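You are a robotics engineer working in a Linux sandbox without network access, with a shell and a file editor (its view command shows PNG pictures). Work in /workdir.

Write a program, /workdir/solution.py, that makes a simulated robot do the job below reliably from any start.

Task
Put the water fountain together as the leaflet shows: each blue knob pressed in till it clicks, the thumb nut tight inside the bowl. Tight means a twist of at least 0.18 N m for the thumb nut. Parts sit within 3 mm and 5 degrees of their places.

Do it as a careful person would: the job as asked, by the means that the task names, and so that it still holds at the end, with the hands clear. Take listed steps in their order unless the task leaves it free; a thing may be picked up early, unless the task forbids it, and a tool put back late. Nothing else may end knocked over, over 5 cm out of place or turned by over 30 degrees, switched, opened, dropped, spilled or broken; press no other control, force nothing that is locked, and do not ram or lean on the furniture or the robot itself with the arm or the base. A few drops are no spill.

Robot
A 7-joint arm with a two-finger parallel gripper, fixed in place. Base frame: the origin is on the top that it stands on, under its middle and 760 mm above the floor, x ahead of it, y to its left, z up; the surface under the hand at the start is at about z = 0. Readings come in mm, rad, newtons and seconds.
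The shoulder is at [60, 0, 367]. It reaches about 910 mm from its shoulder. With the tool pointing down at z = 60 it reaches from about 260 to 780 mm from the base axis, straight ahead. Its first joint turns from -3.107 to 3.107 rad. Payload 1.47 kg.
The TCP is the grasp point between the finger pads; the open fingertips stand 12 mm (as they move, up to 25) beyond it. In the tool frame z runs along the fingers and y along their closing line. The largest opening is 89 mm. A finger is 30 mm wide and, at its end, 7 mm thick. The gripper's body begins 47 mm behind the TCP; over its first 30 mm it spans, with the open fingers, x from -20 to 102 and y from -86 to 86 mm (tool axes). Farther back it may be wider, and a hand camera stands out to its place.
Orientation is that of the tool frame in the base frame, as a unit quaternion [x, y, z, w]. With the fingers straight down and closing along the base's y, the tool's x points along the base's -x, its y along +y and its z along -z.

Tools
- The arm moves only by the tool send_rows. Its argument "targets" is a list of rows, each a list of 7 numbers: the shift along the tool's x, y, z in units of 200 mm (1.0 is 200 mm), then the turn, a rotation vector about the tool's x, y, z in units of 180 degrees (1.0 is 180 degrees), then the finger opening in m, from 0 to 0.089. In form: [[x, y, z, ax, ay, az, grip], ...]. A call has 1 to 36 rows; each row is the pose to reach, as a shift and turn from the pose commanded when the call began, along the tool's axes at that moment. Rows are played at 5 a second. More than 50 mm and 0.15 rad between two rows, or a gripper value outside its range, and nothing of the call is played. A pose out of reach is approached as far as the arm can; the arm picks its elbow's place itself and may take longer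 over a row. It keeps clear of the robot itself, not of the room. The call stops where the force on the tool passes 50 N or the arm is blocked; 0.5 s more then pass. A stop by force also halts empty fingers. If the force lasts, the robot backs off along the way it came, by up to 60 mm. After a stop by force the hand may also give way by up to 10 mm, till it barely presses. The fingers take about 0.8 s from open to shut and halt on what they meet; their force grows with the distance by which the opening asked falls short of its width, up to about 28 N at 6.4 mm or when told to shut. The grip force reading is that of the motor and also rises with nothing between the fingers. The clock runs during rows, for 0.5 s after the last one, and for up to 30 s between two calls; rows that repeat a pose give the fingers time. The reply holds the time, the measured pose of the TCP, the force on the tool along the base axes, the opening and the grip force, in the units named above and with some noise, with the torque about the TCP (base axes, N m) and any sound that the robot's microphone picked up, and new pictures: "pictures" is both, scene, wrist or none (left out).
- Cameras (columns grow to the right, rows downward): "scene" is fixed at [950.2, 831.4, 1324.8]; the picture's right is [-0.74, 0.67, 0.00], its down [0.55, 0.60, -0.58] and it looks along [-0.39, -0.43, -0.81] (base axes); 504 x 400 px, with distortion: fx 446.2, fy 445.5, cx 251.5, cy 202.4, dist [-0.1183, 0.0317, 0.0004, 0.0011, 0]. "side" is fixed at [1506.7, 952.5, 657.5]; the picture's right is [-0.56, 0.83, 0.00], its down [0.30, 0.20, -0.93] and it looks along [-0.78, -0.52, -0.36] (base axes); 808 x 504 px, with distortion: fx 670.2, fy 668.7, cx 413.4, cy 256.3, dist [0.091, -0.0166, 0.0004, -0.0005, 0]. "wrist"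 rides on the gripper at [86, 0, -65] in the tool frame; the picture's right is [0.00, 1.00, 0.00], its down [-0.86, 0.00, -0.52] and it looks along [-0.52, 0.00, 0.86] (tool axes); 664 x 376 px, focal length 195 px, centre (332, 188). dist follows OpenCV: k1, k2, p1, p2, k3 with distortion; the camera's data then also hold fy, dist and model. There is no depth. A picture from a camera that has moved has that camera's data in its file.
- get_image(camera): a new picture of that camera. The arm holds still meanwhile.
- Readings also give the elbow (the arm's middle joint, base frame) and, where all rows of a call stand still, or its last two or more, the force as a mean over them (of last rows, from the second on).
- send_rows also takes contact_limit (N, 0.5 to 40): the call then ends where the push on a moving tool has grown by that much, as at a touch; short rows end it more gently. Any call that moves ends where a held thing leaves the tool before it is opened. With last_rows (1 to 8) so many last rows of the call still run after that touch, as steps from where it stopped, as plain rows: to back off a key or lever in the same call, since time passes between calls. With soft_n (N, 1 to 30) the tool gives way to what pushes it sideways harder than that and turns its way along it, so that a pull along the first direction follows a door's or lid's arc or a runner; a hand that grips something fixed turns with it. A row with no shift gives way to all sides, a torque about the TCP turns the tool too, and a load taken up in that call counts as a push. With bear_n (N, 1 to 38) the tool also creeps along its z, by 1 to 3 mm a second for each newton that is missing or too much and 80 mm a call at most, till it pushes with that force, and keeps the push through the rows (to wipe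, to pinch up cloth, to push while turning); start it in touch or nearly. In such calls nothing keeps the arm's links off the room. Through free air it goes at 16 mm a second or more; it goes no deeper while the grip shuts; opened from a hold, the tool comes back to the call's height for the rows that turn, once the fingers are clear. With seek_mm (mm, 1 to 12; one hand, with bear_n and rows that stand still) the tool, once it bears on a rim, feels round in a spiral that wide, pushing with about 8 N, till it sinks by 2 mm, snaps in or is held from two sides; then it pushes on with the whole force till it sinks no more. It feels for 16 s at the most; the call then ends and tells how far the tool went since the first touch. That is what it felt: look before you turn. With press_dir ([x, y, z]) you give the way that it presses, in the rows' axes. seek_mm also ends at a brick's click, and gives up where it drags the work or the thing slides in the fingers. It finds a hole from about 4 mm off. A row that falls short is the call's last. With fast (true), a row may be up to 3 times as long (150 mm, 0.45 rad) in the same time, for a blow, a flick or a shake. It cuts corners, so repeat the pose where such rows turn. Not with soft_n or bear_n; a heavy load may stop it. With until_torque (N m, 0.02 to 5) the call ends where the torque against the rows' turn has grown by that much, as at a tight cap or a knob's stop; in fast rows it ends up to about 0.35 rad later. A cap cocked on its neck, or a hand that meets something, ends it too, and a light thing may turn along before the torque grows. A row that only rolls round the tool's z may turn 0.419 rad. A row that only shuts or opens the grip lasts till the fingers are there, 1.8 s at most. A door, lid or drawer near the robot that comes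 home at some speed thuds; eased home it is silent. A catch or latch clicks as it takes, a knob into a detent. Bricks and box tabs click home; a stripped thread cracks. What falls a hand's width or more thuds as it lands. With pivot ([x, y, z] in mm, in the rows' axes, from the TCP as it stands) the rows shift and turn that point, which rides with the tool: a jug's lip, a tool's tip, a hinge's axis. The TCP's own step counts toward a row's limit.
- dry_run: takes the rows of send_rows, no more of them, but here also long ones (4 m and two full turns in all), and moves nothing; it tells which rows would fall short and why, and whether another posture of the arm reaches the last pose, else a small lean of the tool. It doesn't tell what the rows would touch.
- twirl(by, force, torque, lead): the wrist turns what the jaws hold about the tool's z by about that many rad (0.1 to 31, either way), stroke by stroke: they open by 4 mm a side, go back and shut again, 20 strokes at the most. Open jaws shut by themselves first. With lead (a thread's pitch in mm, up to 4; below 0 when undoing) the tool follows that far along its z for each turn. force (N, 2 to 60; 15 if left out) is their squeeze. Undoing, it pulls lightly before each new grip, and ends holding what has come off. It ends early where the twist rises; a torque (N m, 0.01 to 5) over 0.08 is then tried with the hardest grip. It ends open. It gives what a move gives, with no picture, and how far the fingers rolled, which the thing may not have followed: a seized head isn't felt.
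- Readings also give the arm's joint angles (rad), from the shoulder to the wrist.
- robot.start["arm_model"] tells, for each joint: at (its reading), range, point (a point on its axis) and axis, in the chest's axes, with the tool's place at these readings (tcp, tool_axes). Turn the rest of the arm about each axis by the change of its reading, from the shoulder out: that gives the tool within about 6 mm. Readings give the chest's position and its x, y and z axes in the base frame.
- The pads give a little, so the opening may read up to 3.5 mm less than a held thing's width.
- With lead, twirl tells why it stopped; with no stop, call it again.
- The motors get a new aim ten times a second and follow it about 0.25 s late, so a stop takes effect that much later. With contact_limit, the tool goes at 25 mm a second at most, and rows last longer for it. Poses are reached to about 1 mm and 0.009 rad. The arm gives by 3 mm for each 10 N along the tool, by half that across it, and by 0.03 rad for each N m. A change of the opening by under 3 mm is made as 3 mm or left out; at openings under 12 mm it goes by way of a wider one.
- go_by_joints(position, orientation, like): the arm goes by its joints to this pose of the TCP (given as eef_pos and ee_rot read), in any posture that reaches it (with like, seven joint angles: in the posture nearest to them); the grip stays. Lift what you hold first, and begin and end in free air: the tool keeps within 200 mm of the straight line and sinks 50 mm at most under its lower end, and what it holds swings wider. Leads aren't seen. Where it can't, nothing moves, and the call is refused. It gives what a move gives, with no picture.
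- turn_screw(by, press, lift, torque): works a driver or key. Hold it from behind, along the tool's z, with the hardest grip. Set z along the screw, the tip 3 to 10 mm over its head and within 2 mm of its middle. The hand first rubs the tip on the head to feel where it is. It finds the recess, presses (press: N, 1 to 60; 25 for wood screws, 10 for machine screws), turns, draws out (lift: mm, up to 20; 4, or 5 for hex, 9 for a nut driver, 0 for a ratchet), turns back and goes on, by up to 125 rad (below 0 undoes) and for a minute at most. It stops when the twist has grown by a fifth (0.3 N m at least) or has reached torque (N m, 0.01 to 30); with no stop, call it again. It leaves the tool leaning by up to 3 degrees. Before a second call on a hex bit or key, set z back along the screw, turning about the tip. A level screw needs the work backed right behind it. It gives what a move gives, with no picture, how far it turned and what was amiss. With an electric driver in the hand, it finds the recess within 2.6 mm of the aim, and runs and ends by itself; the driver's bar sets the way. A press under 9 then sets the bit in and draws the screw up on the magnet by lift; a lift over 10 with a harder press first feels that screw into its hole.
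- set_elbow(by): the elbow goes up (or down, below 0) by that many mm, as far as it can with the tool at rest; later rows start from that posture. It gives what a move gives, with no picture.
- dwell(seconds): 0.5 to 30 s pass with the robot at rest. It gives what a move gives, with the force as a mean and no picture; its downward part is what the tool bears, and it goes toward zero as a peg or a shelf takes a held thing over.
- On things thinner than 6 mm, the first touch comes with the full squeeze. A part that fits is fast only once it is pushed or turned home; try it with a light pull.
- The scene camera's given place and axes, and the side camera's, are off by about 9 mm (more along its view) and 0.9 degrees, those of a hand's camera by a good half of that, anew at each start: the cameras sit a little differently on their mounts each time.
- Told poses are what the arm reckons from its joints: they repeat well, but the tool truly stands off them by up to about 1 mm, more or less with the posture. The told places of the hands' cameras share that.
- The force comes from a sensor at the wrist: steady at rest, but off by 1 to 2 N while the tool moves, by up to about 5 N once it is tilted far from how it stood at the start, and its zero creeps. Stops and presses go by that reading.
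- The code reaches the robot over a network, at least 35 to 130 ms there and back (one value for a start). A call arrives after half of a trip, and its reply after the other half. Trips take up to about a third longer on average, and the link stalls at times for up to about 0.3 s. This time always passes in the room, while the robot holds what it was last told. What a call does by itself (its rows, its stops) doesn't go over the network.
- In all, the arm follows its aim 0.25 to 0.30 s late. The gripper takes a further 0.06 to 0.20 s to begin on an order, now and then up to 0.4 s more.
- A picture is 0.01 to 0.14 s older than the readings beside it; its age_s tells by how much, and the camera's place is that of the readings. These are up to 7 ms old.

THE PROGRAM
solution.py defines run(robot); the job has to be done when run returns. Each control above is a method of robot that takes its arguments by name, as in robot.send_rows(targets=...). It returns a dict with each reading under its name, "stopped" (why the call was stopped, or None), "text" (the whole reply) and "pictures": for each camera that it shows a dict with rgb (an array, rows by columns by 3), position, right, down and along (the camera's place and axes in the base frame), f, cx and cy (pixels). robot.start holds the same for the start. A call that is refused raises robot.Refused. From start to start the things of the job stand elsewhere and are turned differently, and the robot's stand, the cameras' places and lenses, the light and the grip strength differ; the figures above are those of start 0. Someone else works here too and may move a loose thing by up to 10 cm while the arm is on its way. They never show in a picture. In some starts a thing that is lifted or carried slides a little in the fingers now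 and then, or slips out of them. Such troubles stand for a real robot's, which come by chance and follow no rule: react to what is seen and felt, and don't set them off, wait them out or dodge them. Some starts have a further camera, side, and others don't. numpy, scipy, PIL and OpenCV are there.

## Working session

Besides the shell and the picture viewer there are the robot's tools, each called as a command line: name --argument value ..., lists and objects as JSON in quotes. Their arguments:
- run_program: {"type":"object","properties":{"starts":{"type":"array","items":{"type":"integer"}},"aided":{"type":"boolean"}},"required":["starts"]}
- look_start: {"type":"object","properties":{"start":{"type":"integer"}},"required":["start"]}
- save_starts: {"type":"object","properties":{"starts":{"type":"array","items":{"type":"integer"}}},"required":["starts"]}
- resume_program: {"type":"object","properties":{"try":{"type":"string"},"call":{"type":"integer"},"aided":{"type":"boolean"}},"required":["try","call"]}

Start 0 reads:
t: 0.0
eef_pos: [195.3, 388.8, 278.0]
ee_rot: [0.001, 1.0, 0.0, 0.0]
contact_force: [0.0, 0.0, 0.0]
moment: [0.0, 0.0, 0.0]
width: 88.7
finger_force: 0.1
joint angles: [1.121, -0.133, 0.112, 2.334, 0.017, 0.941, -1.918]
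elbow: [60.1, 14.0, 664.0]
chest position: [0.0, 0.2, 367.1]
chest axes: [[1.0, 0.0, 0.0], [0.0, 1.0, 0.0], [0.0, 0.0, 1.0]]
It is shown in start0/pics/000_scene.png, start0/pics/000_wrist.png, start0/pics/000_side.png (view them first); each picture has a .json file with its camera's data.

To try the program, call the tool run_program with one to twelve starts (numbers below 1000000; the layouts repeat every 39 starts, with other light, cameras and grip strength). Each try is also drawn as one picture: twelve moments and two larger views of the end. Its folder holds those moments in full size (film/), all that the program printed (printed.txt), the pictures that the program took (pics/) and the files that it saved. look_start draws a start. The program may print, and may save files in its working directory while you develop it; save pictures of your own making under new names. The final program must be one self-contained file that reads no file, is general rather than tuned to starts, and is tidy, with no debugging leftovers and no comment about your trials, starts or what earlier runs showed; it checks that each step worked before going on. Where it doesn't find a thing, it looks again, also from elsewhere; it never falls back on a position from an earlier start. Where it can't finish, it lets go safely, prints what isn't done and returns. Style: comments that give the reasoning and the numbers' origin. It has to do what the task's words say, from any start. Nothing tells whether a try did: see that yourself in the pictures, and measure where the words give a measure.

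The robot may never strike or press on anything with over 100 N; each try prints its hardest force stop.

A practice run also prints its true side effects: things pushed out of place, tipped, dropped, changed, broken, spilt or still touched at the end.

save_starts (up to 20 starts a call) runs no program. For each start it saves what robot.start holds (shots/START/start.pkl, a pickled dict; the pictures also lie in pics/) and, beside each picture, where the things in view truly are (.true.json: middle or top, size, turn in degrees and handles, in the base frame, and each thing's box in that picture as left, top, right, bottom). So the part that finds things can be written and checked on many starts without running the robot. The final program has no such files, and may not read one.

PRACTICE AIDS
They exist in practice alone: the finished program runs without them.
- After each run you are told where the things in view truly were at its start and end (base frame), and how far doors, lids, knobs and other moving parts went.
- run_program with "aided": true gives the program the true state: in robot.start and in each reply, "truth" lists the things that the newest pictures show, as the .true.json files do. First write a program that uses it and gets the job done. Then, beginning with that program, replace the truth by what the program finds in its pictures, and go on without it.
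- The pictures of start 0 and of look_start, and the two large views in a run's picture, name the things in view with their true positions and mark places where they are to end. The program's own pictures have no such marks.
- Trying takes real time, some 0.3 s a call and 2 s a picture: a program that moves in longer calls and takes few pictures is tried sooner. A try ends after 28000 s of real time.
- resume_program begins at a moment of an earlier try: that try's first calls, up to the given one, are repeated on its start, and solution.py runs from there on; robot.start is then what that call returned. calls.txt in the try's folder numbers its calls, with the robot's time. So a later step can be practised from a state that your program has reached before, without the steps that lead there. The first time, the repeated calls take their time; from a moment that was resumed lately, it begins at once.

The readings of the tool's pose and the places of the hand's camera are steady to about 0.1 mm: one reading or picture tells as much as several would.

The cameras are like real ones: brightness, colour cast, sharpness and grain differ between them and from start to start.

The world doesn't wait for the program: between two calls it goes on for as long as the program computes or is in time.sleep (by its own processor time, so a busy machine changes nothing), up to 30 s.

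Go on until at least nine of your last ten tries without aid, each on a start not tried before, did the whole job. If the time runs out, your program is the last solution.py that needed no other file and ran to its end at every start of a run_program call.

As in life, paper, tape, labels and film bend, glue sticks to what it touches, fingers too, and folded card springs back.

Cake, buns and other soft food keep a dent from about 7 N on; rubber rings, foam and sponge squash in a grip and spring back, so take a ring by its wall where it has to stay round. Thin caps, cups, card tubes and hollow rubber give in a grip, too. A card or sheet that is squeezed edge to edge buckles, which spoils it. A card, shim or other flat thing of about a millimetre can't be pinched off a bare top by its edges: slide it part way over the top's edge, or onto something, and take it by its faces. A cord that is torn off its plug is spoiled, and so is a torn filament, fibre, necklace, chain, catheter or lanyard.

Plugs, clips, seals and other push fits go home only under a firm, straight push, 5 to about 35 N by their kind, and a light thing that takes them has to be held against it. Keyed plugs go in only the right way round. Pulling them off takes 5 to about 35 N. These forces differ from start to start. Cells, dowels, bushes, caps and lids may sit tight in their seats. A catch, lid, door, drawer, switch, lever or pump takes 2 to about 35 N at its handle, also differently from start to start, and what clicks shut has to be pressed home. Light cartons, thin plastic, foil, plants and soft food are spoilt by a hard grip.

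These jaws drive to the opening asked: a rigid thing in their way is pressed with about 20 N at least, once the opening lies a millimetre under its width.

```bash
cd /workdir; ls -laR . | head -50; for f in start0/pics/*.json; do echo $f; cat $f; echo; done; nproc; free -g; python3 -V
```

```text
.:
total 16
drwxr-xr-x  4 agent agent 4096 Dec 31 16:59 .
drwxr-xr-x 22 root  root  4096 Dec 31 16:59 ..
drwxr-xr-x  2 agent agent 4096 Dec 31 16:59 pics
drwxr-xr-x  3 agent agent 4096 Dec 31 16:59 start0

./pics:
total 8
drwxr-xr-x 2 agent agent 4096 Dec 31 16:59 .
drwxr-xr-x 4 agent agent 4096 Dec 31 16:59 ..

./start0:
total 12
drwxr-xr-x 3 agent agent 4096 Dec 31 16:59 .
drwxr-xr-x 4 agent agent 4096 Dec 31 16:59 ..
drwxr-xr-x 2 agent agent 4096 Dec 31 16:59 pics

./start0/pics:
total 1328
drwxr-xr-x 2 agent agent   4096 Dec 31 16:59 .
drwxr-xr-x 3 agent agent   4096 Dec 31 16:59 ..
-rw-r--r-- 1 agent agent    273 Jan  1  1970 000_scene.json
-rw-r--r-- 1 agent agent 337284 Jan  1  1970 000_scene.png
-rw-r--r-- 1 agent agent    273 Jan  1  1970 000_side.json
-rw-r--r-- 1 agent agent 672448 Jan  1  1970 000_side.png
-rw-r--r-- 1 agent agent    192 Jan  1  1970 000_wrist.json
-rw-r--r-- 1 agent agent 321842 Jan  1  1970 000_wrist.png
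start0/pics/000_scene.json
{"position": [950.2, 831.4, 1324.8], "right": [-0.7411, 0.6714, 0.0], "down": [0.5452, 0.6017, -0.5837], "along": [-0.3919, -0.4326, -0.812], "f": 446.2, "cx": 251.5, "cy": 202.4, "fy": 445.5, "dist": [-0.1183, 0.0317, 0.0004, 0.0011, 0], "model": "radial", "age_s": 0.098}
start0/pics/000_side.json
{"position": [1506.7, 952.5, 657.5], "right": [-0.5553, 0.8316, 0.0], "down": [0.2991, 0.1997, -0.9331], "along": [-0.776, -0.5182, -0.3596], "f": 670.2, "cx": 413.4, "cy": 256.3, "fy": 668.7, "dist": [0.091, -0.0166, 0.0004, -0.0005, 0], "model": "radial", "age_s": 0.076}
start0/pics/000_wrist.json
{"position": [108.9, 388.2, 342.8], "right": [0.0016, 1.0, -0.0008], "down": [0.8562, -0.001, 0.5165], "along": [0.5165, -0.0015, -0.8562], "f": 195.3, "cx": 332.0, "cy": 188.0, "age_s": 0.02}
2
               total        used        free      shared  buff/cache   available
Mem:               3           0           3           0           0           3
Swap:              0           0           0
Python 3.13.15
```

View /workdir/start0/pics/000_scene.png

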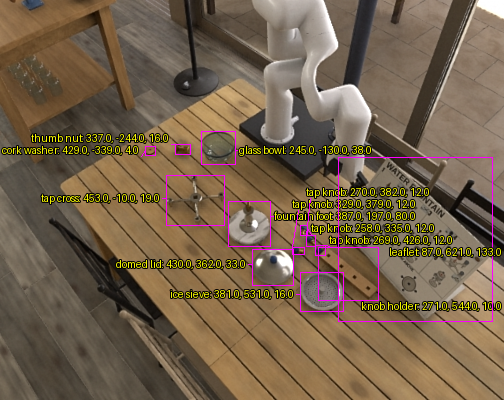

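View /workdir/start0/pics/000_wrist.png

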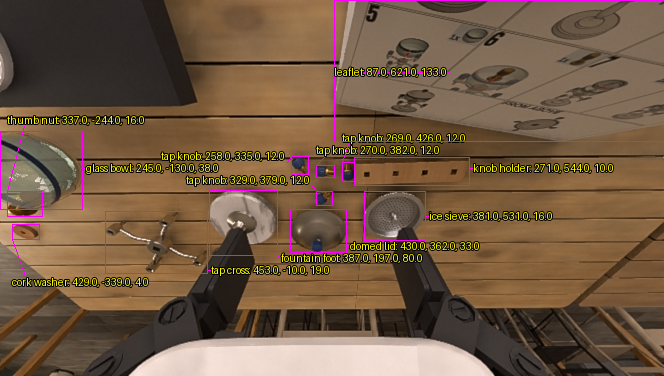

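View /workdir/start0/pics/000_side.png

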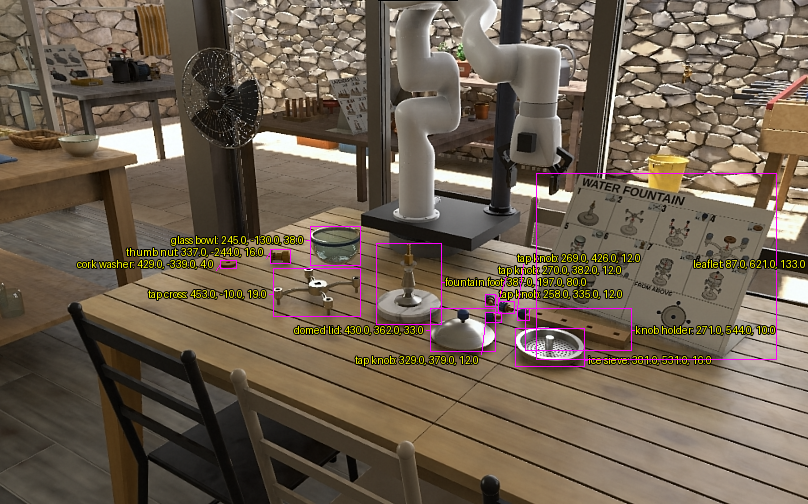

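save_starts --starts '[0,1,2,3,4,5,6,7,8,9,10,11,12,13,14,15,16,17,18,19]'

```text
shots/0: start.pkl, pics/000_scene.true.json, pics/000_wrist.true.json, pics/000_side.true.json
shots/1: start.pkl, pics/000_scene.true.json, pics/000_wrist.true.json, pics/000_side.true.json
shots/2: start.pkl, pics/000_scene.true.json, pics/000_wrist.true.json, pics/000_side.true.json
shots/3: start.pkl, pics/000_scene.true.json, pics/000_wrist.true.json, pics/000_side.true.json
shots/4: start.pkl, pics/000_scene.true.json, pics/000_wrist.true.json, pics/000_side.true.json
shots/5: start.pkl, pics/000_scene.true.json, pics/000_wrist.true.json, pics/000_side.true.json
shots/6: start.pkl, pics/000_scene.true.json, pics/000_wrist.true.json, pics/000_side.true.json
shots/7: start.pkl, pics/000_scene.true.json, pics/000_wrist.true.json, pics/000_side.true.json
shots/8: start.pkl, pics/000_scene.true.json, pics/000_wrist.true.json, pics/000_side.true.json
shots/9: start.pkl, pics/000_scene.true.json, pics/000_wrist.true.json, pics/000_side.true.json
shots/10: start.pkl, pics/000_scene.true.json, pics/000_wrist.true.json, pics/000_side.true.json
shots/11: start.pkl, pics/000_scene.true.json, pics/000_wrist.true.json, pics/000_side.true.json
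shots/12: start.pkl, pics/000_scene.true.json, pics/000_wrist.true.json, pics/000_side.true.json
shots/13: start.pkl, pics/000_scene.true.json, pics/000_wrist.true.json, pics/000_side.true.json
shots/14: start.pkl, pics/000_scene.true.json, pics/000_wrist.true.json, pics/000_side.true.json
shots/15: start.pkl, pics/000_scene.true.json, pics/000_wrist.true.json, pics/000_side.true.json
shots/16: start.pkl, pics/000_scene.true.json, pics/000_wrist.true.json, pics/000_side.true.json
shots/17: start.pkl, pics/000_scene.true.json, pics/000_wrist.true.json, pics/000_side.true.json
shots/18: start.pkl, pics/000_scene.true.json, pics/000_wrist.true.json, pics/000_side.true.json
shots/19: start.pkl, pics/000_scene.true.json, pics/000_wrist.true.json, pics/000_side.true.json
```

```bash
cd /workdir; ls -R shots/0; cat shots/0/pics/000_scene.true.json; echo; python3 -c "
import pickle
d=pickle.load(open('shots/0/start.pkl','rb'))
for k,v in d.items():
    if k=='pictures':
        for c,p in v.items():
            print(c,{a:(b.shape if hasattr(b,'shape') and a=='rgb' else b) for a,b in p.items()})
    else: print(k,':',v)
"; pip list 2>/dev/null; which gcc g++ cc clang
```

```text
shots/0:
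pics
start.pkl

shots/0/pics:
000_scene.json
000_scene.png
000_scene.true.json
000_side.json
000_side.png
000_side.true.json
000_wrist.json
000_wrist.png
000_wrist.true.json
{"time_s": 0.0, "things": [{"name": "fountain foot", "centre": [387.0, 197.0, 80.0], "size": [144.0, 144.0, 160.0], "yaw": 84.0, "tilt": 0, "foot_top_z": [0.0, 160.0], "box": [228, 201, 270, 246]}, {"name": "tap cross", "centre": [453.0, -10.0, 19.0], "size": [205.0, 205.0, 38.0], "yaw": 145.0, "tilt": 0, "foot_top_z": [0.0, 38.0], "box": [166, 175, 224, 225]}, {"name": "cork washer", "centre": [429.0, -339.0, 4.0], "size": [42.0, 40.0, 8.0], "yaw": 143.0, "tilt": 0, "foot_top_z": [0.0, 8.0], "box": [145, 146, 155, 155]}, {"name": "glass bowl", "centre": [245.0, -130.0, 38.0], "size": [128.0, 128.0, 75.0], "yaw": 90.0, "tilt": 0, "foot_top_z": [0.0, 75.0], "box": [201, 131, 235, 164]}, {"name": "ice sieve", "centre": [381.0, 531.0, 16.0], "size": [132.0, 132.0, 32.0], "yaw": 94.0, "tilt": 0, "foot_top_z": [0.0, 32.0], "box": [300, 272, 343, 311]}, {"name": "domed lid", "centre": [430.0, 362.0, 33.0], "size": [132.0, 132.0, 65.0], "yaw": 90.0, "tilt": 0, "foot_top_z": [0.0, 65.0], "box": [252, 249, 293, 285]}, {"name": "tap knob", "centre": [258.0, 335.0, 12.0], "size": [23.0, 23.0, 34.0], "yaw": 32.0, "tilt": 90, "foot_top_z": [0.0, 23.0], "box": [300, 225, 307, 235]}, {"name": "tap knob", "centre": [329.0, 379.0, 12.0], "size": [23.0, 23.0, 34.0], "yaw": 123.0, "tilt": 90, "foot_top_z": [0.0, 23.0], "box": [292, 247, 304, 254]}, {"name": "tap knob", "centre": [270.0, 382.0, 12.0], "size": [23.0, 23.0, 34.0], "yaw": 82.0, "tilt": 90, "foot_top_z": [0.0, 23.0], "box": [306, 235, 315, 246]}, {"name": "tap knob", "centre": [269.0, 426.0, 12.0], "size": [23.0, 23.0, 34.0], "yaw": -180.0, "tilt": 90, "foot_top_z":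 [0.0, 23.0], "box": [315, 245, 325, 255]}, {"name": "thumb nut", "centre": [337.0, -244.0, 16.0], "size": [36.0, 34.0, 49.0], "yaw": -141.0, "tilt": 93, "foot_top_z": [-2.0, 34.0], "box": [175, 144, 190, 154]}, {"name": "knob holder", "centre": [271.0, 544.0, 10.0], "size": [44.0, 210.0, 20.0], "yaw": -178.0, "tilt": 0, "foot_top_z": [0.0, 20.0], "box": [318, 247, 378, 300]}, {"name": "leaflet", "centre": [87.0, 621.0, 133.0], "size": [420.0, 193.0, 265.0], "yaw": 81.0, "tilt": 0, "foot_top_z": [0.0, 265.0], "box": [338, 157, 492, 321]}]}
stopped : None
text : t: 0.0
eef_pos: [195.3, 388.8, 278.0]
ee_rot: [0.001, 1.0, 0.0, 0.0]
contact_force: [0.0, 0.0, 0.0]
moment: [0.0, 0.0, 0.0]
width: 88.7
finger_force: 0.1
joint angles: [1.121, -0.133, 0.112, 2.334, 0.017, 0.941, -1.918]
elbow: [60.1, 14.0, 664.0]
chest position: [0.0, 0.2, 367.1]
chest axes: [[1.0, 0.0, 0.0], [0.0, 1.0, 0.0], [0.0, 0.0, 1.0]]
t : 0.0
eef_pos : [195.3, 388.8, 278.0]
ee_rot : [0.001, 1.0, 0.0, 0.0]
contact_force : [0.0, 0.0, 0.0]
moment : [0.0, 0.0, 0.0]
width : 88.7
finger_force : 0.1
joint angles : [1.121, -0.133, 0.112, 2.334, 0.017, 0.941, -1.918]
elbow : [60.1, 14.0, 664.0]
chest position : [0.0, 0.2, 367.1]
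chest axes : [[1.0, 0.0, 0.0], [0.0, 1.0, 0.0], [0.0, 0.0, 1.0]]
scene {'position': array([ 950.2,  831.4, 1324.8]), 'right': array([-0.7411,  0.6714,  0.    ]), 'down': array([ 0.5452,  0.6017, -0.5837]), 'along': array([-0.3919, -0.4326, -0.812 ]), 'f': 446.2, 'cx': 251.5, 'cy': 202.4, 'fy': 445.5, 'dist': array([-0.1183,  0.0317,  0.0004,  0.0011,  0.    ]), 'model': 'radial', 'age_s': 0.098, 'rgb': (400, 504, 3)}
wrist {'position': array([108.9, 388.2, 342.8]), 'right': array([ 1.6e-03,  1.0e+00, -8.0e-04]), 'down': array([ 0.8562, -0.001 ,  0.5165]), 'along': array([ 0.5165, -0.0015, -0.8562]), 'f': 195.3, 'cx': 332.0, 'cy': 188.0, 'age_s': 0.02, 'rgb': (376, 664, 3)}
side {'position': array([1506.7,  952.5,  657.5]), 'right': array([-0.5553,  0.8316,  0.    ]), 'down': array([ 0.2991,  0.1997, -0.9331]), 'along': array([-0.776 , -0.5182, -0.3596]), 'f': 670.2, 'cx': 413.4, 'cy': 256.3, 'fy': 668.7, 'dist': array([ 0.091 , -0.0166,  0.0004, -0.0005,  0.    ]), 'model': 'radial', 'age_s': 0.076, 'rgb': (504, 808, 3)}
arm_model : {'at': [1.1212, -0.13317, 0.1124, 2.33385, 0.0178, 0.94038, -1.91847], 'range': [[-3.05433, 3.05433], [-2.02458, 2.05949], [-3.05433, 3.05433], [-0.05236, 3.15905], [-3.05433, 3.05433], [-1.65806, 3.10669], [-3.05433, 3.05433]], 'point': [[60.0, 0.0, 0.0], [60.0, 0.0, 0.0], [43.1, -35.0, 290.4], [60.3, 14.1, 297.4], [169.2, 317.5, 158.0], [169.2, 317.5, 158.0], [195.2, 388.8, 61.0]], 'axis': [[0.0, 0.0, 1.0], [-0.9006, 0.4346, 0.0], [-0.0577, -0.1196, 0.9912], [-0.9432, 0.3318, -0.0149], [0.2762, 0.7589, -0.5897], [-0.9398, 0.3417, -0.0005], [0.0004, -0.0005, -1.0]], 'slides': [False, False, False, False, False, False, False], 'tcp': [195.2, 388.8, -88.8], 'tool_axes': [[-1.0, 0.001, -0.0003], [0.001, 1.0, -0.0005], [0.0004, -0.0005, -1.0]]}which: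 no gcc in (/usr/local/sbin:/usr/local/bin:/usr/sbin:/usr/bin:/sbin:/bin)
which: no g++ in (/usr/local/sbin:/usr/local/bin:/usr/sbin:/usr/bin:/sbin:/bin)
which: no cc in (/usr/local/sbin:/usr/local/bin:/usr/sbin:/usr/bin:/sbin:/bin)
which: no clang in (/usr/local/sbin:/usr/local/bin:/usr/sbin:/usr/bin:/sbin:/bin)
```

save_starts --starts '[20,21,22,23,24,25,26,27,28,29,30,31,32,33,34,35,36,37,38]'

```text
shots/20: start.pkl, pics/000_scene.true.json, pics/000_wrist.true.json, pics/000_side.true.json
shots/21: start.pkl, pics/000_scene.true.json, pics/000_wrist.true.json, pics/000_side.true.json
shots/22: start.pkl, pics/000_scene.true.json, pics/000_wrist.true.json, pics/000_side.true.json
shots/23: start.pkl, pics/000_scene.true.json, pics/000_wrist.true.json, pics/000_side.true.json
shots/24: start.pkl, pics/000_scene.true.json, pics/000_wrist.true.json, pics/000_side.true.json
shots/25: start.pkl, pics/000_scene.true.json, pics/000_wrist.true.json, pics/000_side.true.json
shots/26: start.pkl, pics/000_scene.true.json, pics/000_wrist.true.json, pics/000_side.true.json
shots/27: start.pkl, pics/000_scene.true.json, pics/000_wrist.true.json, pics/000_side.true.json
shots/28: start.pkl, pics/000_scene.true.json, pics/000_wrist.true.json, pics/000_side.true.json
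shots/29: start.pkl, pics/000_scene.true.json, pics/000_wrist.true.json, pics/000_side.true.json
shots/30: start.pkl, pics/000_scene.true.json, pics/000_wrist.true.json, pics/000_side.true.json
shots/31: start.pkl, pics/000_scene.true.json, pics/000_wrist.true.json, pics/000_side.true.json
shots/32: start.pkl, pics/000_scene.true.json, pics/000_wrist.true.json, pics/000_side.true.json
shots/33: start.pkl, pics/000_scene.true.json, pics/000_wrist.true.json, pics/000_side.true.json
shots/34: start.pkl, pics/000_scene.true.json, pics/000_wrist.true.json, pics/000_side.true.json
shots/35: start.pkl, pics/000_scene.true.json, pics/000_wrist.true.json, pics/000_side.true.json
shots/36: start.pkl, pics/000_scene.true.json, pics/000_wrist.true.json, pics/000_side.true.json
shots/37: start.pkl, pics/000_scene.true.json, pics/000_wrist.true.json, pics/000_side.true.json
shots/38: start.pkl, pics/000_scene.true.json, pics/000_wrist.true.json, pics/000_side.true.json
```

```bash
cd /workdir; python3 -c "
import numpy, scipy, cv2, PIL; print(numpy.__version__, scipy.__version__, cv2.__version__, PIL.__version__)
import importlib
for m in ['matplotlib','sklearn','torch','numba','skimage']:
    try: importlib.import_module(m); print(m,'ok')
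    except Exception as e: print(m,'no')
import json,pickle
for s in range(39):
    d=pickle.load(open(f'shots/{s}/start.pkl','rb'))
    T=json.load(open(f'shots/{s}/pics/000_scene.true.json'))['things']
    print(s,d['eef_pos'],d['ee_rot'],list(d['pictures']), d['chest position'], d['joint angles'])
    if s<6:
      for t in T: print('    ',t['name'],t['centre'],t['size'],t['yaw'],t['tilt'],t['foot_top_z'])
"
```

```text
2.3.5 1.16.1 4.12.0 12.3.0
matplotlib no
sklearn no
torch no
numba no
skimage no
0 [195.3, 388.8, 278.0] [0.001, 1.0, 0.0, 0.0] ['scene', 'wrist', 'side'] [0.0, 0.2, 367.1] [1.121, -0.133, 0.112, 2.334, 0.017, 0.941, -1.918]
     fountain foot [387.0, 197.0, 80.0] [144.0, 144.0, 160.0] 84.0 0 [0.0, 160.0]
     tap cross [453.0, -10.0, 19.0] [205.0, 205.0, 38.0] 145.0 0 [0.0, 38.0]
     cork washer [429.0, -339.0, 4.0] [42.0, 40.0, 8.0] 143.0 0 [0.0, 8.0]
     glass bowl [245.0, -130.0, 38.0] [128.0, 128.0, 75.0] 90.0 0 [0.0, 75.0]
     ice sieve [381.0, 531.0, 16.0] [132.0, 132.0, 32.0] 94.0 0 [0.0, 32.0]
     domed lid [430.0, 362.0, 33.0] [132.0, 132.0, 65.0] 90.0 0 [0.0, 65.0]
     tap knob [258.0, 335.0, 12.0] [23.0, 23.0, 34.0] 32.0 90 [0.0, 23.0]
     tap knob [329.0, 379.0, 12.0] [23.0, 23.0, 34.0] 123.0 90 [0.0, 23.0]
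     tap knob [270.0, 382.0, 12.0] [23.0, 23.0, 34.0] 82.0 90 [0.0, 23.0]
     tap knob [269.0, 426.0, 12.0] [23.0, 23.0, 34.0] -180.0 90 [0.0, 23.0]
     thumb nut [337.0, -244.0, 16.0] [36.0, 34.0, 49.0] -141.0 93 [-2.0, 34.0]
     knob holder [271.0, 544.0, 10.0] [44.0, 210.0, 20.0] -178.0 0 [0.0, 20.0]
     leaflet [87.0, 621.0, 133.0] [420.0, 193.0, 265.0] 81.0 0 [0.0, 265.0]
1 [460.4, -47.0, 337.1] [0.0, 1.0, 0.002, 0.001] ['scene', 'wrist', 'side'] [-0.0, -0.0, 366.9] [-1.632, -0.883, 1.157, 2.187, 0.796, 1.457, 2.361]
     fountain foot [292.0, 8.0, 80.0] [144.0, 144.0, 160.0] 90.0 0 [0.0, 160.0]
     tap cross [343.0, -207.0, 19.0] [205.0, 205.0, 38.0] 141.0 0 [0.0, 38.0]
     cork washer [188.0, -515.0, 4.0] [42.0, 40.0, 8.0] 113.0 0 [0.0, 8.0]
     glass bowl [145.0, -330.0, 38.0] [128.0, 128.0, 75.0] 90.0 0 [0.0, 75.0]
     ice sieve [271.0, 325.0, 16.0] [132.0, 132.0, 32.0] 92.0 0 [0.0, 32.0]
     domed lid [330.0, 162.0, 33.0] [132.0, 132.0, 65.0] 90.0 0 [0.0, 65.0]
     tap knob [155.0, 504.0, 12.0] [23.0, 23.0, 34.0] 172.0 90 [0.0, 23.0]
     tap knob [232.0, 199.0, 12.0] [23.0, 23.0, 34.0] 147.0 90 [0.0, 23.0]
     tap knob [231.0, 437.0, 12.0] [23.0, 23.0, 34.0] 71.0 90 [0.0, 23.0]
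     tap knob [164.0, 166.0, 12.0] [23.0, 23.0, 34.0] 110.0 90 [0.0, 23.0]
     thumb nut [320.0, -491.0, 16.0] [36.0, 34.0, 49.0] -111.0 93 [-2.0, 34.0]
2 [446.7, 120.9, 327.8] [0.0, 1.0, 0.0, 0.0] ['scene', 'wrist', 'side'] [-0.1, 0.1, 367.0] [1.646, -0.618, -1.141, 2.229, -0.588, 1.258, -2.353]
     fountain foot [381.0, 150.0, 80.0] [144.0, 144.0, 160.0] 94.0 0 [0.0, 160.0]
     tap cross [424.0, -53.0, 19.0] [205.0, 205.0, 38.0] 151.0 0 [0.0, 38.0]
     cork washer [382.0, -336.0, 4.0] [42.0, 40.0, 8.0] -137.0 0 [0.0, 8.0]
     glass bowl [245.0, -180.0, 38.0] [128.0, 128.0, 75.0] 90.0 0 [0.0, 75.0]
     ice sieve [385.0, 475.0, 16.0] [132.0, 132.0, 32.0] 90.0 0 [0.0, 32.0]
     domed lid [423.0, 323.0, 33.0] [132.0, 132.0, 65.0] 94.0 0 [0.0, 65.0]
     tap knob [296.0, 346.0, 12.0] [23.0, 23.0, 34.0] 47.0 90 [0.0, 23.0]
     tap knob [297.0, 298.0, 12.0] [23.0, 23.0, 34.0] -175.0 90 [0.0, 23.0]
     tap knob [382.0, 591.0, 12.0] [23.0, 23.0, 34.0] -15.0 90 [0.0, 23.0]
     tap knob [329.0, 579.0, 12.0] [23.0, 23.0, 34.0] 14.0 90 [0.0, 23.0]
     thumb nut [232.0, -362.0, 16.0] [36.0, 34.0, 49.0] 125.0 93 [-2.0, 34.0]
3 [434.0, 60.1, 358.7] [0.0, 1.0, -0.001, 0.0] ['scene', 'wrist', 'side'] [0.1, 0.2, 367.0] [1.492, -0.789, -1.023, 2.231, -0.66, 1.431, -2.398]
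     fountain foot [329.0, 147.0, 80.0] [144.0, 144.0, 160.0] 88.0 0 [0.0, 160.0]
     tap cross [349.0, -55.0, 19.0] [205.0, 205.0, 38.0] 139.0 0 [0.0, 38.0]
     cork washer [337.0, -320.0, 4.0] [42.0, 40.0, 8.0] -113.0 0 [0.0, 8.0]
     glass bowl [229.0, -61.0, 38.0] [128.0, 128.0, 75.0] 105.0 0 [0.0, 75.0]
     ice sieve [335.0, 475.0, 16.0] [132.0, 132.0, 32.0] 90.0 0 [0.0, 32.0]
     domed lid [380.0, 312.0, 33.0] [132.0, 132.0, 65.0] 90.0 0 [0.0, 65.0]
     tap knob [268.0, 374.0, 12.0] [23.0, 23.0, 34.0] 130.0 90 [0.0, 23.0]
     tap knob [263.0, 306.0, 12.0] [23.0, 23.0, 34.0] -40.0 90 [0.0, 23.0]
     tap knob [277.0, 625.0, 12.0] [23.0, 23.0, 34.0] 138.0 90 [0.0, 23.0]
     tap knob [212.0, 625.0, 12.0] [23.0, 23.0, 34.0] -45.0 90 [0.0, 23.0]
     thumb nut [189.0, -307.0, 16.0] [36.0, 34.0, 49.0] 110.0 93 [-2.0, 34.0]
4 [260.1, 279.6, 336.3] [0.0, 1.0, 0.0, 0.001] ['scene', 'wrist', 'side'] [0.1, 0.2, 367.0] [0.813, -0.44, 0.12, 2.435, 0.056, 1.143, -2.241]
     fountain foot [384.0, 98.0, 80.0] [144.0, 144.0, 160.0] 83.0 0 [0.0, 160.0]
     tap cross [415.0, -100.0, 19.0] [205.0, 205.0, 38.0] 135.0 0 [0.0, 38.0]
     cork washer [335.0, -386.0, 4.0] [42.0, 40.0, 8.0] 162.0 0 [0.0, 8.0]
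     glass bowl [267.0, -204.0, 38.0] [128.0, 128.0, 75.0] 98.0 0 [0.0, 75.0]
     ice sieve [385.0, 425.0, 16.0] [132.0, 132.0, 32.0] 90.0 0 [0.0, 32.0]
     domed lid [410.0, 266.0, 33.0] [132.0, 132.0, 65.0] 96.0 0 [0.0, 65.0]
     tap knob [357.0, 564.0, 12.0] [23.0, 23.0, 34.0] -2.0 90 [0.0, 23.0]
     tap knob [283.0, 612.0, 12.0] [23.0, 23.0, 34.0] -47.0 90 [0.0, 23.0]
     tap knob [298.0, 426.0, 12.0] [23.0, 23.0, 34.0] 14.0 90 [-4.0, 27.0]
     tap knob [290.0, 223.0, 12.0] [23.0, 23.0, 34.0] -22.0 90 [0.0, 23.0]
     thumb nut [384.0, -295.0, 16.0] [36.0, 34.0, 49.0] -140.0 93 [-2.0, 34.0]
     knob holder [260.0, 440.0, 10.0] [44.0, 210.0, 20.0] 180.0 0 [0.0, 20.0]
     leaflet [66.0, 599.0, 133.0] [420.0, 193.0, 265.0] 73.0 0 [0.0, 265.0]
5 [462.3, -21.3, 297.2] [0.0, 1.0, 0.0, -0.001] ['scene', 'wrist', 'side'] [-0.1, 0.1, 367.0] [1.501, 1.042, -1.913, 2.246, 0.955, 1.482, 2.332]
     fountain foot [372.0, 200.0, 80.0] [144.0, 144.0, 160.0] 89.0 0 [0.0, 160.0]
     tap cross [498.0, -14.0, 19.0] [205.0, 205.0, 38.0] 161.0 0 [0.0, 38.0]
     cork washer [278.0, -168.0, 4.0] [42.0, 40.0, 8.0] 103.0 0 [0.0, 8.0]
     glass bowl [265.0, -39.0, 38.0] [128.0, 128.0, 75.0] 120.0 0 [0.0, 75.0]
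     ice sieve [385.0, 525.0, 16.0] [132.0, 132.0, 32.0] 90.0 0 [0.0, 32.0]
     domed lid [395.0, 367.0, 33.0] [132.0, 132.0, 65.0] 95.0 0 [0.0, 65.0]
     tap knob [284.0, 383.0, 12.0] [23.0, 23.0, 34.0] 81.0 90 [0.0, 23.0]
     tap knob [287.0, 317.0, 12.0] [23.0, 23.0, 34.0] 106.0 90 [0.0, 23.0]
     tap knob [260.0, 568.0, 25.0] [23.0, 23.0, 34.0] 90.0 0 [8.0, 42.0]
     tap knob [295.0, 667.0, 12.0] [23.0, 23.0, 34.0] -44.0 90 [0.0, 23.0]
     thumb nut [256.0, -256.0, 16.0] [36.0, 34.0, 49.0] -26.0 93 [-2.0, 34.0]
6 [438.7, 304.4, 347.8] [0.0, 1.0, 0.0, 0.0] ['scene', 'wrist', 'side'] [-0.1, -0.0, 367.0] [0.557, 0.042, 0.122, 1.932, -0.005, 1.168, -2.461]
7 [452.6, 282.8, 326.2] [0.0, 1.0, 0.0, 0.0] ['scene', 'wrist', 'side'] [0.1, -0.0, 366.9] [0.469, 0.051, 0.157, 1.984, -0.009, 1.107, -2.512]
8 [448.5, -26.9, 311.9] [0.0, 1.0, 0.002, 0.0] ['scene', 'wrist', 'side'] [-0.1, -0.0, 367.2] [-1.71, 0.972, 1.974, 2.274, -0.867, 1.45, -2.496]
9 [451.6, -103.1, 298.0] [-0.001, 1.0, 0.0, 0.0] ['scene', 'wrist', 'side'] [0.0, -0.1, 366.9] [-1.806, -0.942, 1.241, 2.25, 0.888, 1.405, 2.176]
10 [509.5, -159.8, 274.4] [0.0, 1.0, 0.001, 0.0] ['scene', 'wrist', 'side'] [-0.2, -0.0, 366.8] [0.045, 0.089, -0.396, 2.101, 0.044, 0.96, 2.768]
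11 [454.3, 90.0, 293.7] [0.0, 1.0, 0.001, 0.001] ['scene', 'wrist', 'side'] [-0.1, -0.0, 367.1] [1.569, -0.574, -1.204, 2.299, -0.59, 1.143, -2.443]
12 [407.1, 174.0, 326.1] [0.0, 1.0, 0.0, 0.0] ['scene', 'wrist', 'side'] [-0.1, -0.0, 367.1] [1.283, -0.374, -0.744, 2.314, -0.276, 1.122, -2.443]
13 [435.4, -156.2, 332.1] [0.0, 1.0, 0.0, 0.0] ['scene', 'wrist', 'side'] [-0.0, 0.1, 367.1] [-1.035, -0.257, 0.595, 2.246, 0.159, 1.114, 2.615]
14 [155.0, 348.5, 278.6] [0.0, 1.0, 0.0, 0.0] ['scene', 'wrist', 'side'] [0.2, 0.1, 367.1] [1.187, -0.309, 0.113, 2.499, 0.042, 0.948, -1.871]
15 [419.1, -280.3, 308.1] [0.0, 1.0, 0.0, 0.0] ['scene', 'wrist', 'side'] [0.1, 0.0, 366.9] [-0.712, -0.026, 0.049, 2.128, 0.0, 1.04, 2.478]
16 [257.8, 304.1, 287.9] [0.0, 1.0, -0.001, -0.001] ['scene', 'wrist', 'side'] [0.0, 0.0, 367.1] [0.859, -0.316, 0.129, 2.477, 0.049, 0.981, -2.189]
17 [310.3, 345.9, 270.9] [-0.002, 1.0, -0.003, -0.002] ['scene', 'wrist', 'side'] [0.1, -0.0, 367.1] [0.822, -0.068, 0.122, 2.286, 0.01, 0.929, -2.208]
18 [169.1, 324.0, 310.1] [0.0, 1.0, 0.0, 0.0] ['scene', 'wrist', 'side'] [0.0, 0.1, 366.9] [1.127, -0.421, 0.11, 2.498, 0.051, 1.063, -1.939]
19 [453.5, -171.8, 308.2] [0.001, 1.0, 0.0, 0.001] ['scene', 'wrist', 'side'] [0.1, 0.0, 367.1] [-0.824, -0.122, 0.4, 2.22, 0.056, 1.033, 2.688]
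20 [367.2, 170.1, 304.2] [0.0, 1.0, 0.0, 0.0] ['scene', 'wrist', 'side'] [-0.1, 0.0, 367.0] [1.03, -0.428, -0.483, 2.478, -0.223, 1.058, -2.445]
21 [457.6, -68.2, 298.8] [-0.001, 1.0, 0.001, -0.001] ['scene', 'wrist', 'side'] [-0.2, -0.1, 367.0] [-1.712, -0.932, 1.237, 2.251, 0.878, 1.401, 2.269]
22 [498.9, -190.4, 269.4] [0.0, 1.0, 0.0, 0.0] ['scene', 'wrist', 'side'] [0.2, -0.1, 367.1] [-0.314, 0.093, -0.098, 2.103, 0.012, 0.944, 2.723]
23 [453.7, -93.4, 325.4] [-0.001, 1.0, 0.0, 0.0] ['scene', 'wrist', 'side'] [-0.1, -0.1, 367.0] [-1.782, -0.941, 1.183, 2.199, 0.852, 1.471, 2.21]
24 [525.2, -99.5, 259.4] [-0.001, 1.0, 0.001, 0.002] ['scene', 'wrist', 'side'] [-0.2, -0.0, 367.0] [1.115, 0.852, -1.595, 2.061, 0.909, 1.272, 2.288]
25 [465.4, -262.1, 262.6] [0.0, 1.0, 0.0, 0.0] ['scene', 'wrist', 'side'] [-0.1, -0.1, 367.1] [-0.88, 0.12, 0.314, 2.096, -0.047, 0.93, 2.602]
26 [462.7, 17.2, 284.2] [0.0, 1.0, 0.001, 0.001] ['scene', 'wrist', 'side'] [-0.0, -0.2, 367.1] [1.356, -0.525, -1.201, 2.325, -0.553, 1.091, -2.658]
27 [167.4, 418.9, 261.5] [0.0, 1.0, 0.0, 0.0] ['scene', 'wrist', 'side'] [-0.1, 0.1, 366.8] [1.213, -0.04, 0.106, 2.285, 0.005, 0.897, -1.826]
28 [300.0, 285.6, 273.1] [0.0, 1.0, 0.0, 0.0] ['scene', 'wrist', 'side'] [0.0, -0.1, 367.0] [0.744, -0.258, 0.124, 2.471, 0.038, 0.927, -2.3]
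29 [487.5, -6.7, 343.4] [0.0, 1.0, 0.0, 0.0] ['scene', 'wrist', 'side'] [-0.1, -0.2, 367.1] [1.618, -0.918, -1.218, 2.087, -0.843, 1.51, -2.482]
30 [335.4, 270.3, 267.9] [0.002, 1.0, 0.0, -0.001] ['scene', 'wrist', 'side'] [-0.1, -0.1, 366.9] [0.681, -0.204, 0.093, 2.436, 0.024, 0.908, -2.382]
31 [293.4, -257.5, 313.5] [0.0, 1.0, 0.0, 0.0] ['scene', 'wrist', 'side'] [0.0, 0.2, 367.0] [-0.93, -0.401, 0.087, 2.473, 0.038, 1.07, 2.274]
32 [458.6, -66.9, 352.6] [-0.003, 1.0, -0.002, 0.001] ['scene', 'wrist', 'side'] [0.0, 0.1, 367.1] [-1.709, -0.923, 1.133, 2.149, 0.806, 1.522, 2.29]
33 [399.3, -236.4, 308.2] [0.0, 1.0, 0.0, 0.0] ['scene', 'wrist', 'side'] [-0.2, 0.2, 367.1] [-0.782, -0.168, 0.166, 2.276, 0.031, 1.031, 2.506]
34 [455.1, 83.4, 299.5] [0.0, 1.0, 0.0, 0.0] ['scene', 'wrist', 'side'] [-0.1, -0.1, 367.0] [1.564, -0.602, -1.196, 2.286, -0.607, 1.176, -2.443]
35 [353.9, 131.7, 351.0] [-0.003, 1.0, -0.002, -0.001] ['scene', 'wrist', 'side'] [-0.0, 0.0, 367.0] [1.141, -0.646, -0.586, 2.442, -0.356, 1.281, -2.388]
36 [256.5, 340.1, 268.7] [-0.001, 1.0, 0.0, 0.001] ['scene', 'wrist', 'side'] [0.0, -0.1, 366.8] [0.923, -0.183, 0.12, 2.414, 0.026, 0.909, -2.117]
37 [459.3, -59.8, 312.4] [-0.001, 1.0, -0.001, 0.0] ['scene', 'wrist', 'side'] [0.1, 0.1, 367.0] [-1.679, -0.918, 1.208, 2.231, 0.85, 1.419, 2.304]
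38 [341.5, 127.9, 357.2] [0.0, 1.0, 0.0, 0.0] ['scene', 'wrist', 'side'] [0.0, -0.1, 367.0] [0.981, -0.649, -0.447, 2.468, -0.276, 1.286, -2.445]
```

```bash
cd /workdir; python3 -c "
import cv2
im=cv2.imread('shots/0/pics/000_side.png')
c=im[160:370,520:790]
cv2.imwrite('/tmp/a.png',cv2.resize(c,None,fx=5,fy=5,interpolation=cv2.INTER_CUBIC))
c=im[210:380,200:640]
cv2.imwrite('/tmp/b.png',cv2.resize(c,None,fx=4,fy=4,interpolation=cv2.INTER_CUBIC))
"
```

```text
(no output)
```

View /tmp/a.png

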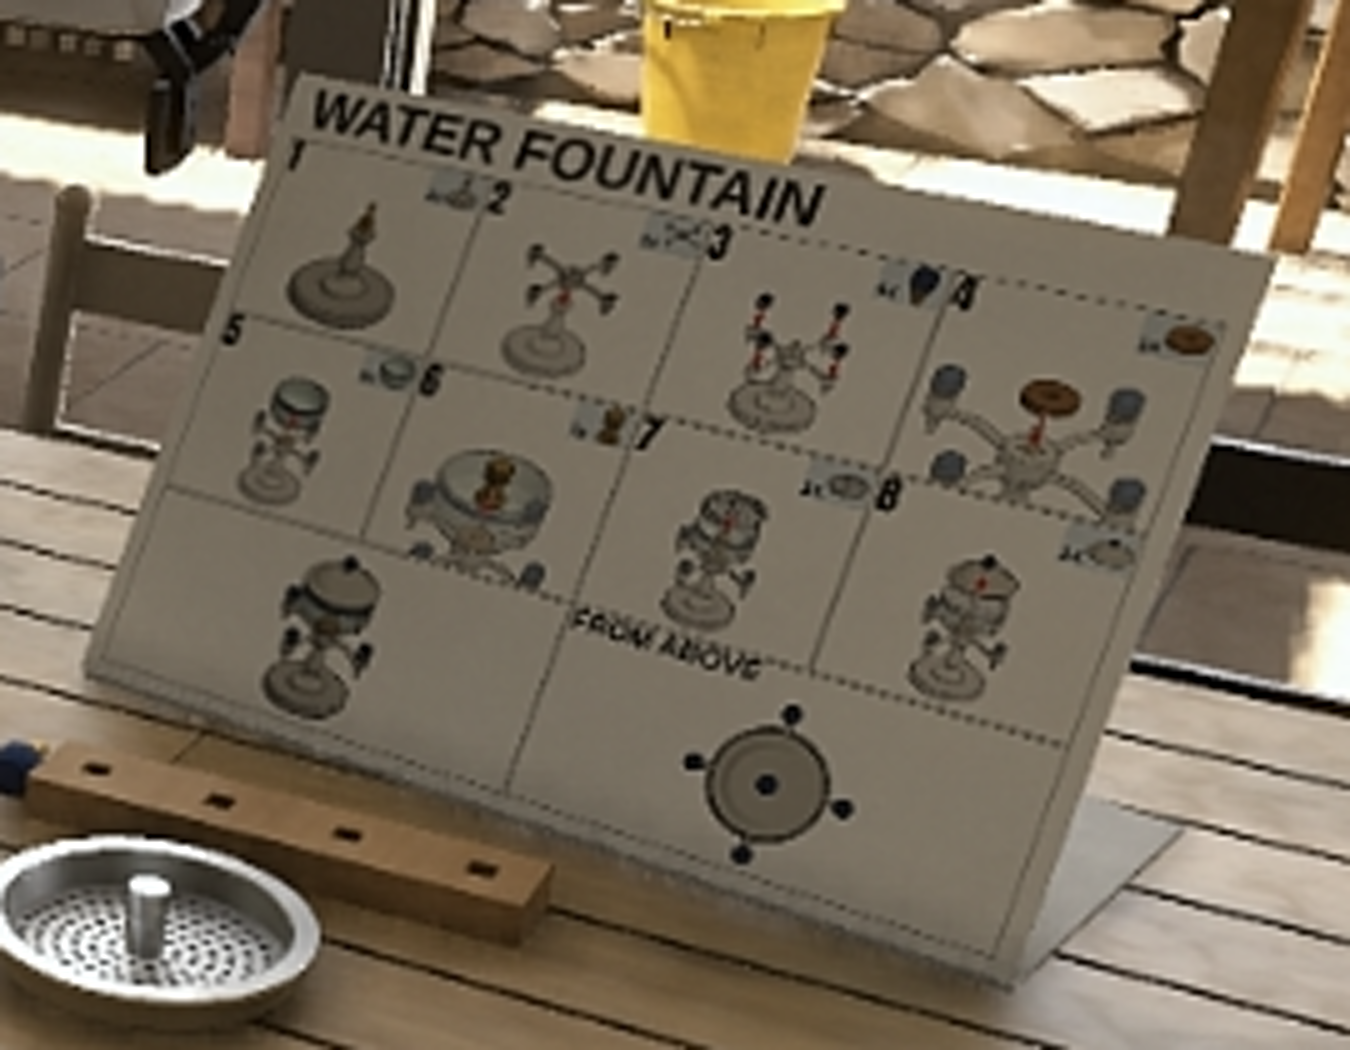

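View /tmp/b.png

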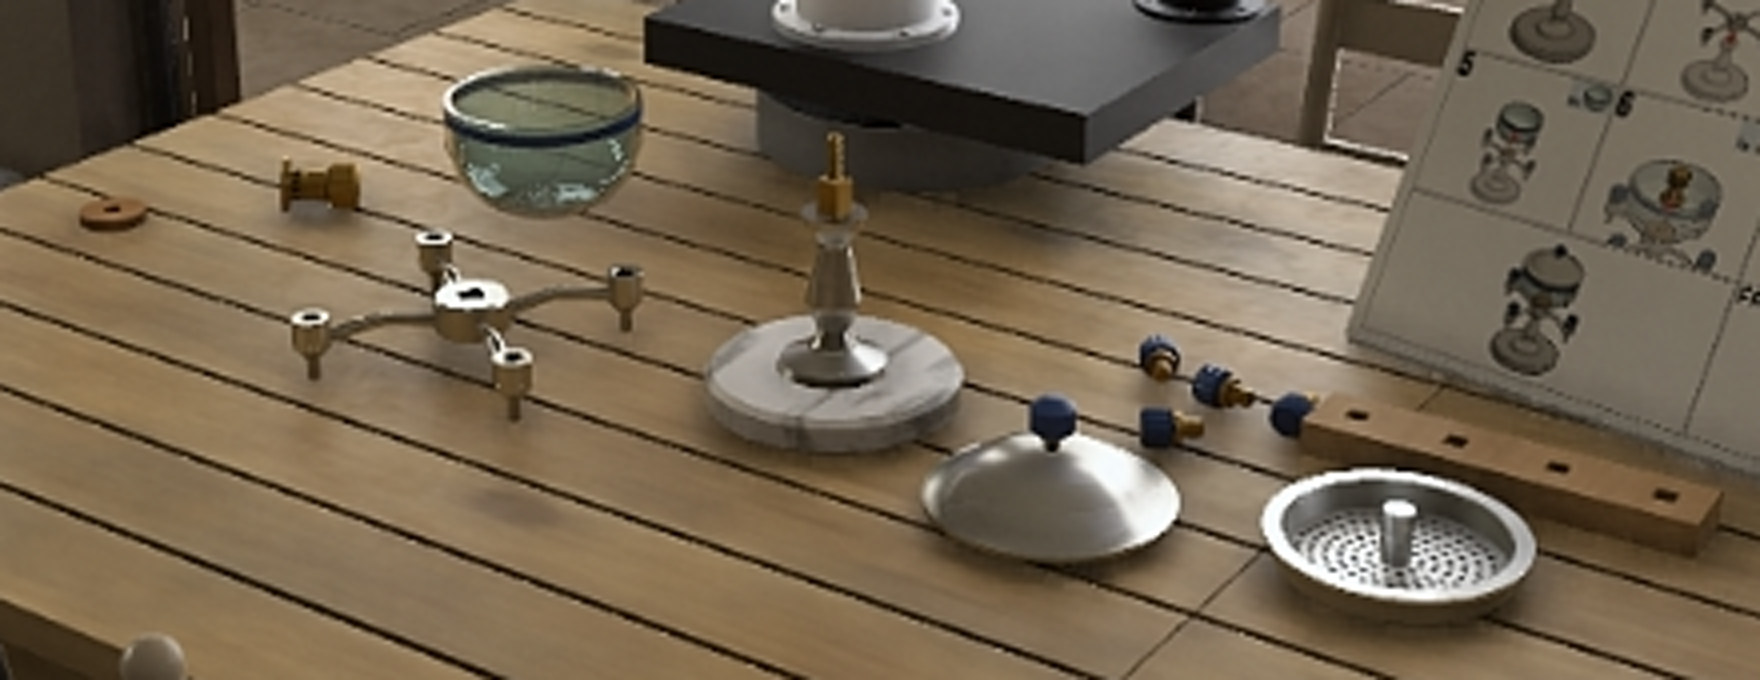

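```bash
cd /workdir; mkdir -p tools; cat > tools/lay.py <<'E'
import json,pickle,numpy as np,cv2,glob
def truth(s):
    T=[]
    for c in ['scene','side','wrist']:
        try: L=json.load(open(f'/workdir/shots/{s}/pics/000_{c}.true.json'))['things']
        except: continue
        for t in L:
            if not any(u['name']==t['name'] and u['centre']==t['centre'] for u in T): T.append(t)
    return T
if __name__=='__main__':
  tiles=[]
  for s in range(39):
    T=truth(s)
    im=np.full((300,500,3),255,np.uint8)
    k=1/3.2
    P=lambda x,y:(int(250-y*k),int(250-x*k))
    cv2.circle(im,P(0,0),5,(0,0,0),-1)
    for t in T:
        x,y,z=t['centre'];n=t['name'];a=np.radians(t['yaw'])
        if n in('knob holder','leaflet'):
            sx,sy=t['size'][:2]
            R=np.array([[np.cos(a),-np.sin(a)],[np.sin(a),np.cos(a)]])
            pts=[P(*(R@[i*sx/2,j*sy/2]+[x,y])) for i,j in[(-1,-1),(1,-1),(1,1),(-1,1)]]
            cv2.polylines(im,[np.array(pts)],True,(0,100,150))
        elif n=='tap cross':
            for q in range(4):
                b=a+q*np.pi/2
                cv2.line(im,P(x,y),P(x+102*np.cos(b),y+102*np.sin(b)),(100,100,100),2)
        elif n=='tap knob':
            cv2.circle(im,P(x,y),4,(255,0,0) if t['tilt']>45 else (0,0,255),-1)
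        elif n=='thumb nut':
            cv2.circle(im,P(x,y),6,(0,150,200) if t['tilt']>45 else (0,0,255),-1)
        else:
            cv2.circle(im,P(x,y),int(t['size'][0]/2*k),(0,0,0)); cv2.putText(im,n.split()[1][:2],(P(x,y)[0]-8,P(x,y)[1]+4),0,0.4,(0,0,0))
    cv2.putText(im,str(s),(5,20),0,0.7,(0,0,0))
    cv2.rectangle(im,(0,0),(499,299),(0,0,0))
    tiles.append(im)
    print(s,len(T),[(t['name'][:9],t['tilt'],t['centre'][2]) for t in T if (t['name'] in('tap knob',) and (t['tilt']!=90 or t['centre'][2]!=12)) or (t['name']=='thumb nut' and t['tilt']!=93) or (t['name'] not in ('tap knob','thumb nut') and t['tilt']!=0)], {t['name']:t['size'] for t in T}=={t['name']:t['size'] for t in truth(0)})
  tiles.append(tiles[0]*0)
  for h in range(2):
    cv2.imwrite(f'/tmp/lay{h}.png',np.vstack([np.hstack(tiles[h*20+r*4:h*20+r*4+4]) for r in range(5)]))
E
python3 tools/lay.py
```

```text
0 13 [] True
1 11 [] False
2 11 [] False
3 11 [] False
4 13 [] True
5 11 [('tap knob', 0, 25.0)] False
6 12 [] False
7 12 [] False
8 11 [] False
9 11 [] False
10 11 [('tap knob', 90, 11.0)] False
11 11 [] False
12 12 [] False
13 11 [('tap knob', 0, 25.0)] False
14 13 [] True
15 11 [] False
16 13 [] True
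17 13 [] True
18 13 [] True
19 11 [('tap knob', 0, 25.0)] False
20 12 [] False
21 11 [] False
22 11 [] False
23 11 [] False
24 11 [] False
25 11 [] False
26 11 [] False
27 13 [] True
28 13 [('tap knob', 0, 25.0)] True
29 11 [('tap knob', 90, 11.0)] False
30 13 [] True
31 11 [] False
32 11 [] False
33 11 [] False
34 11 [('tap knob', 90, 11.0)] False
35 11 [] False
36 13 [] True
37 11 [('tap knob', 0, 25.0)] False
38 11 [('tap knob', 0, 25.0)] False
```

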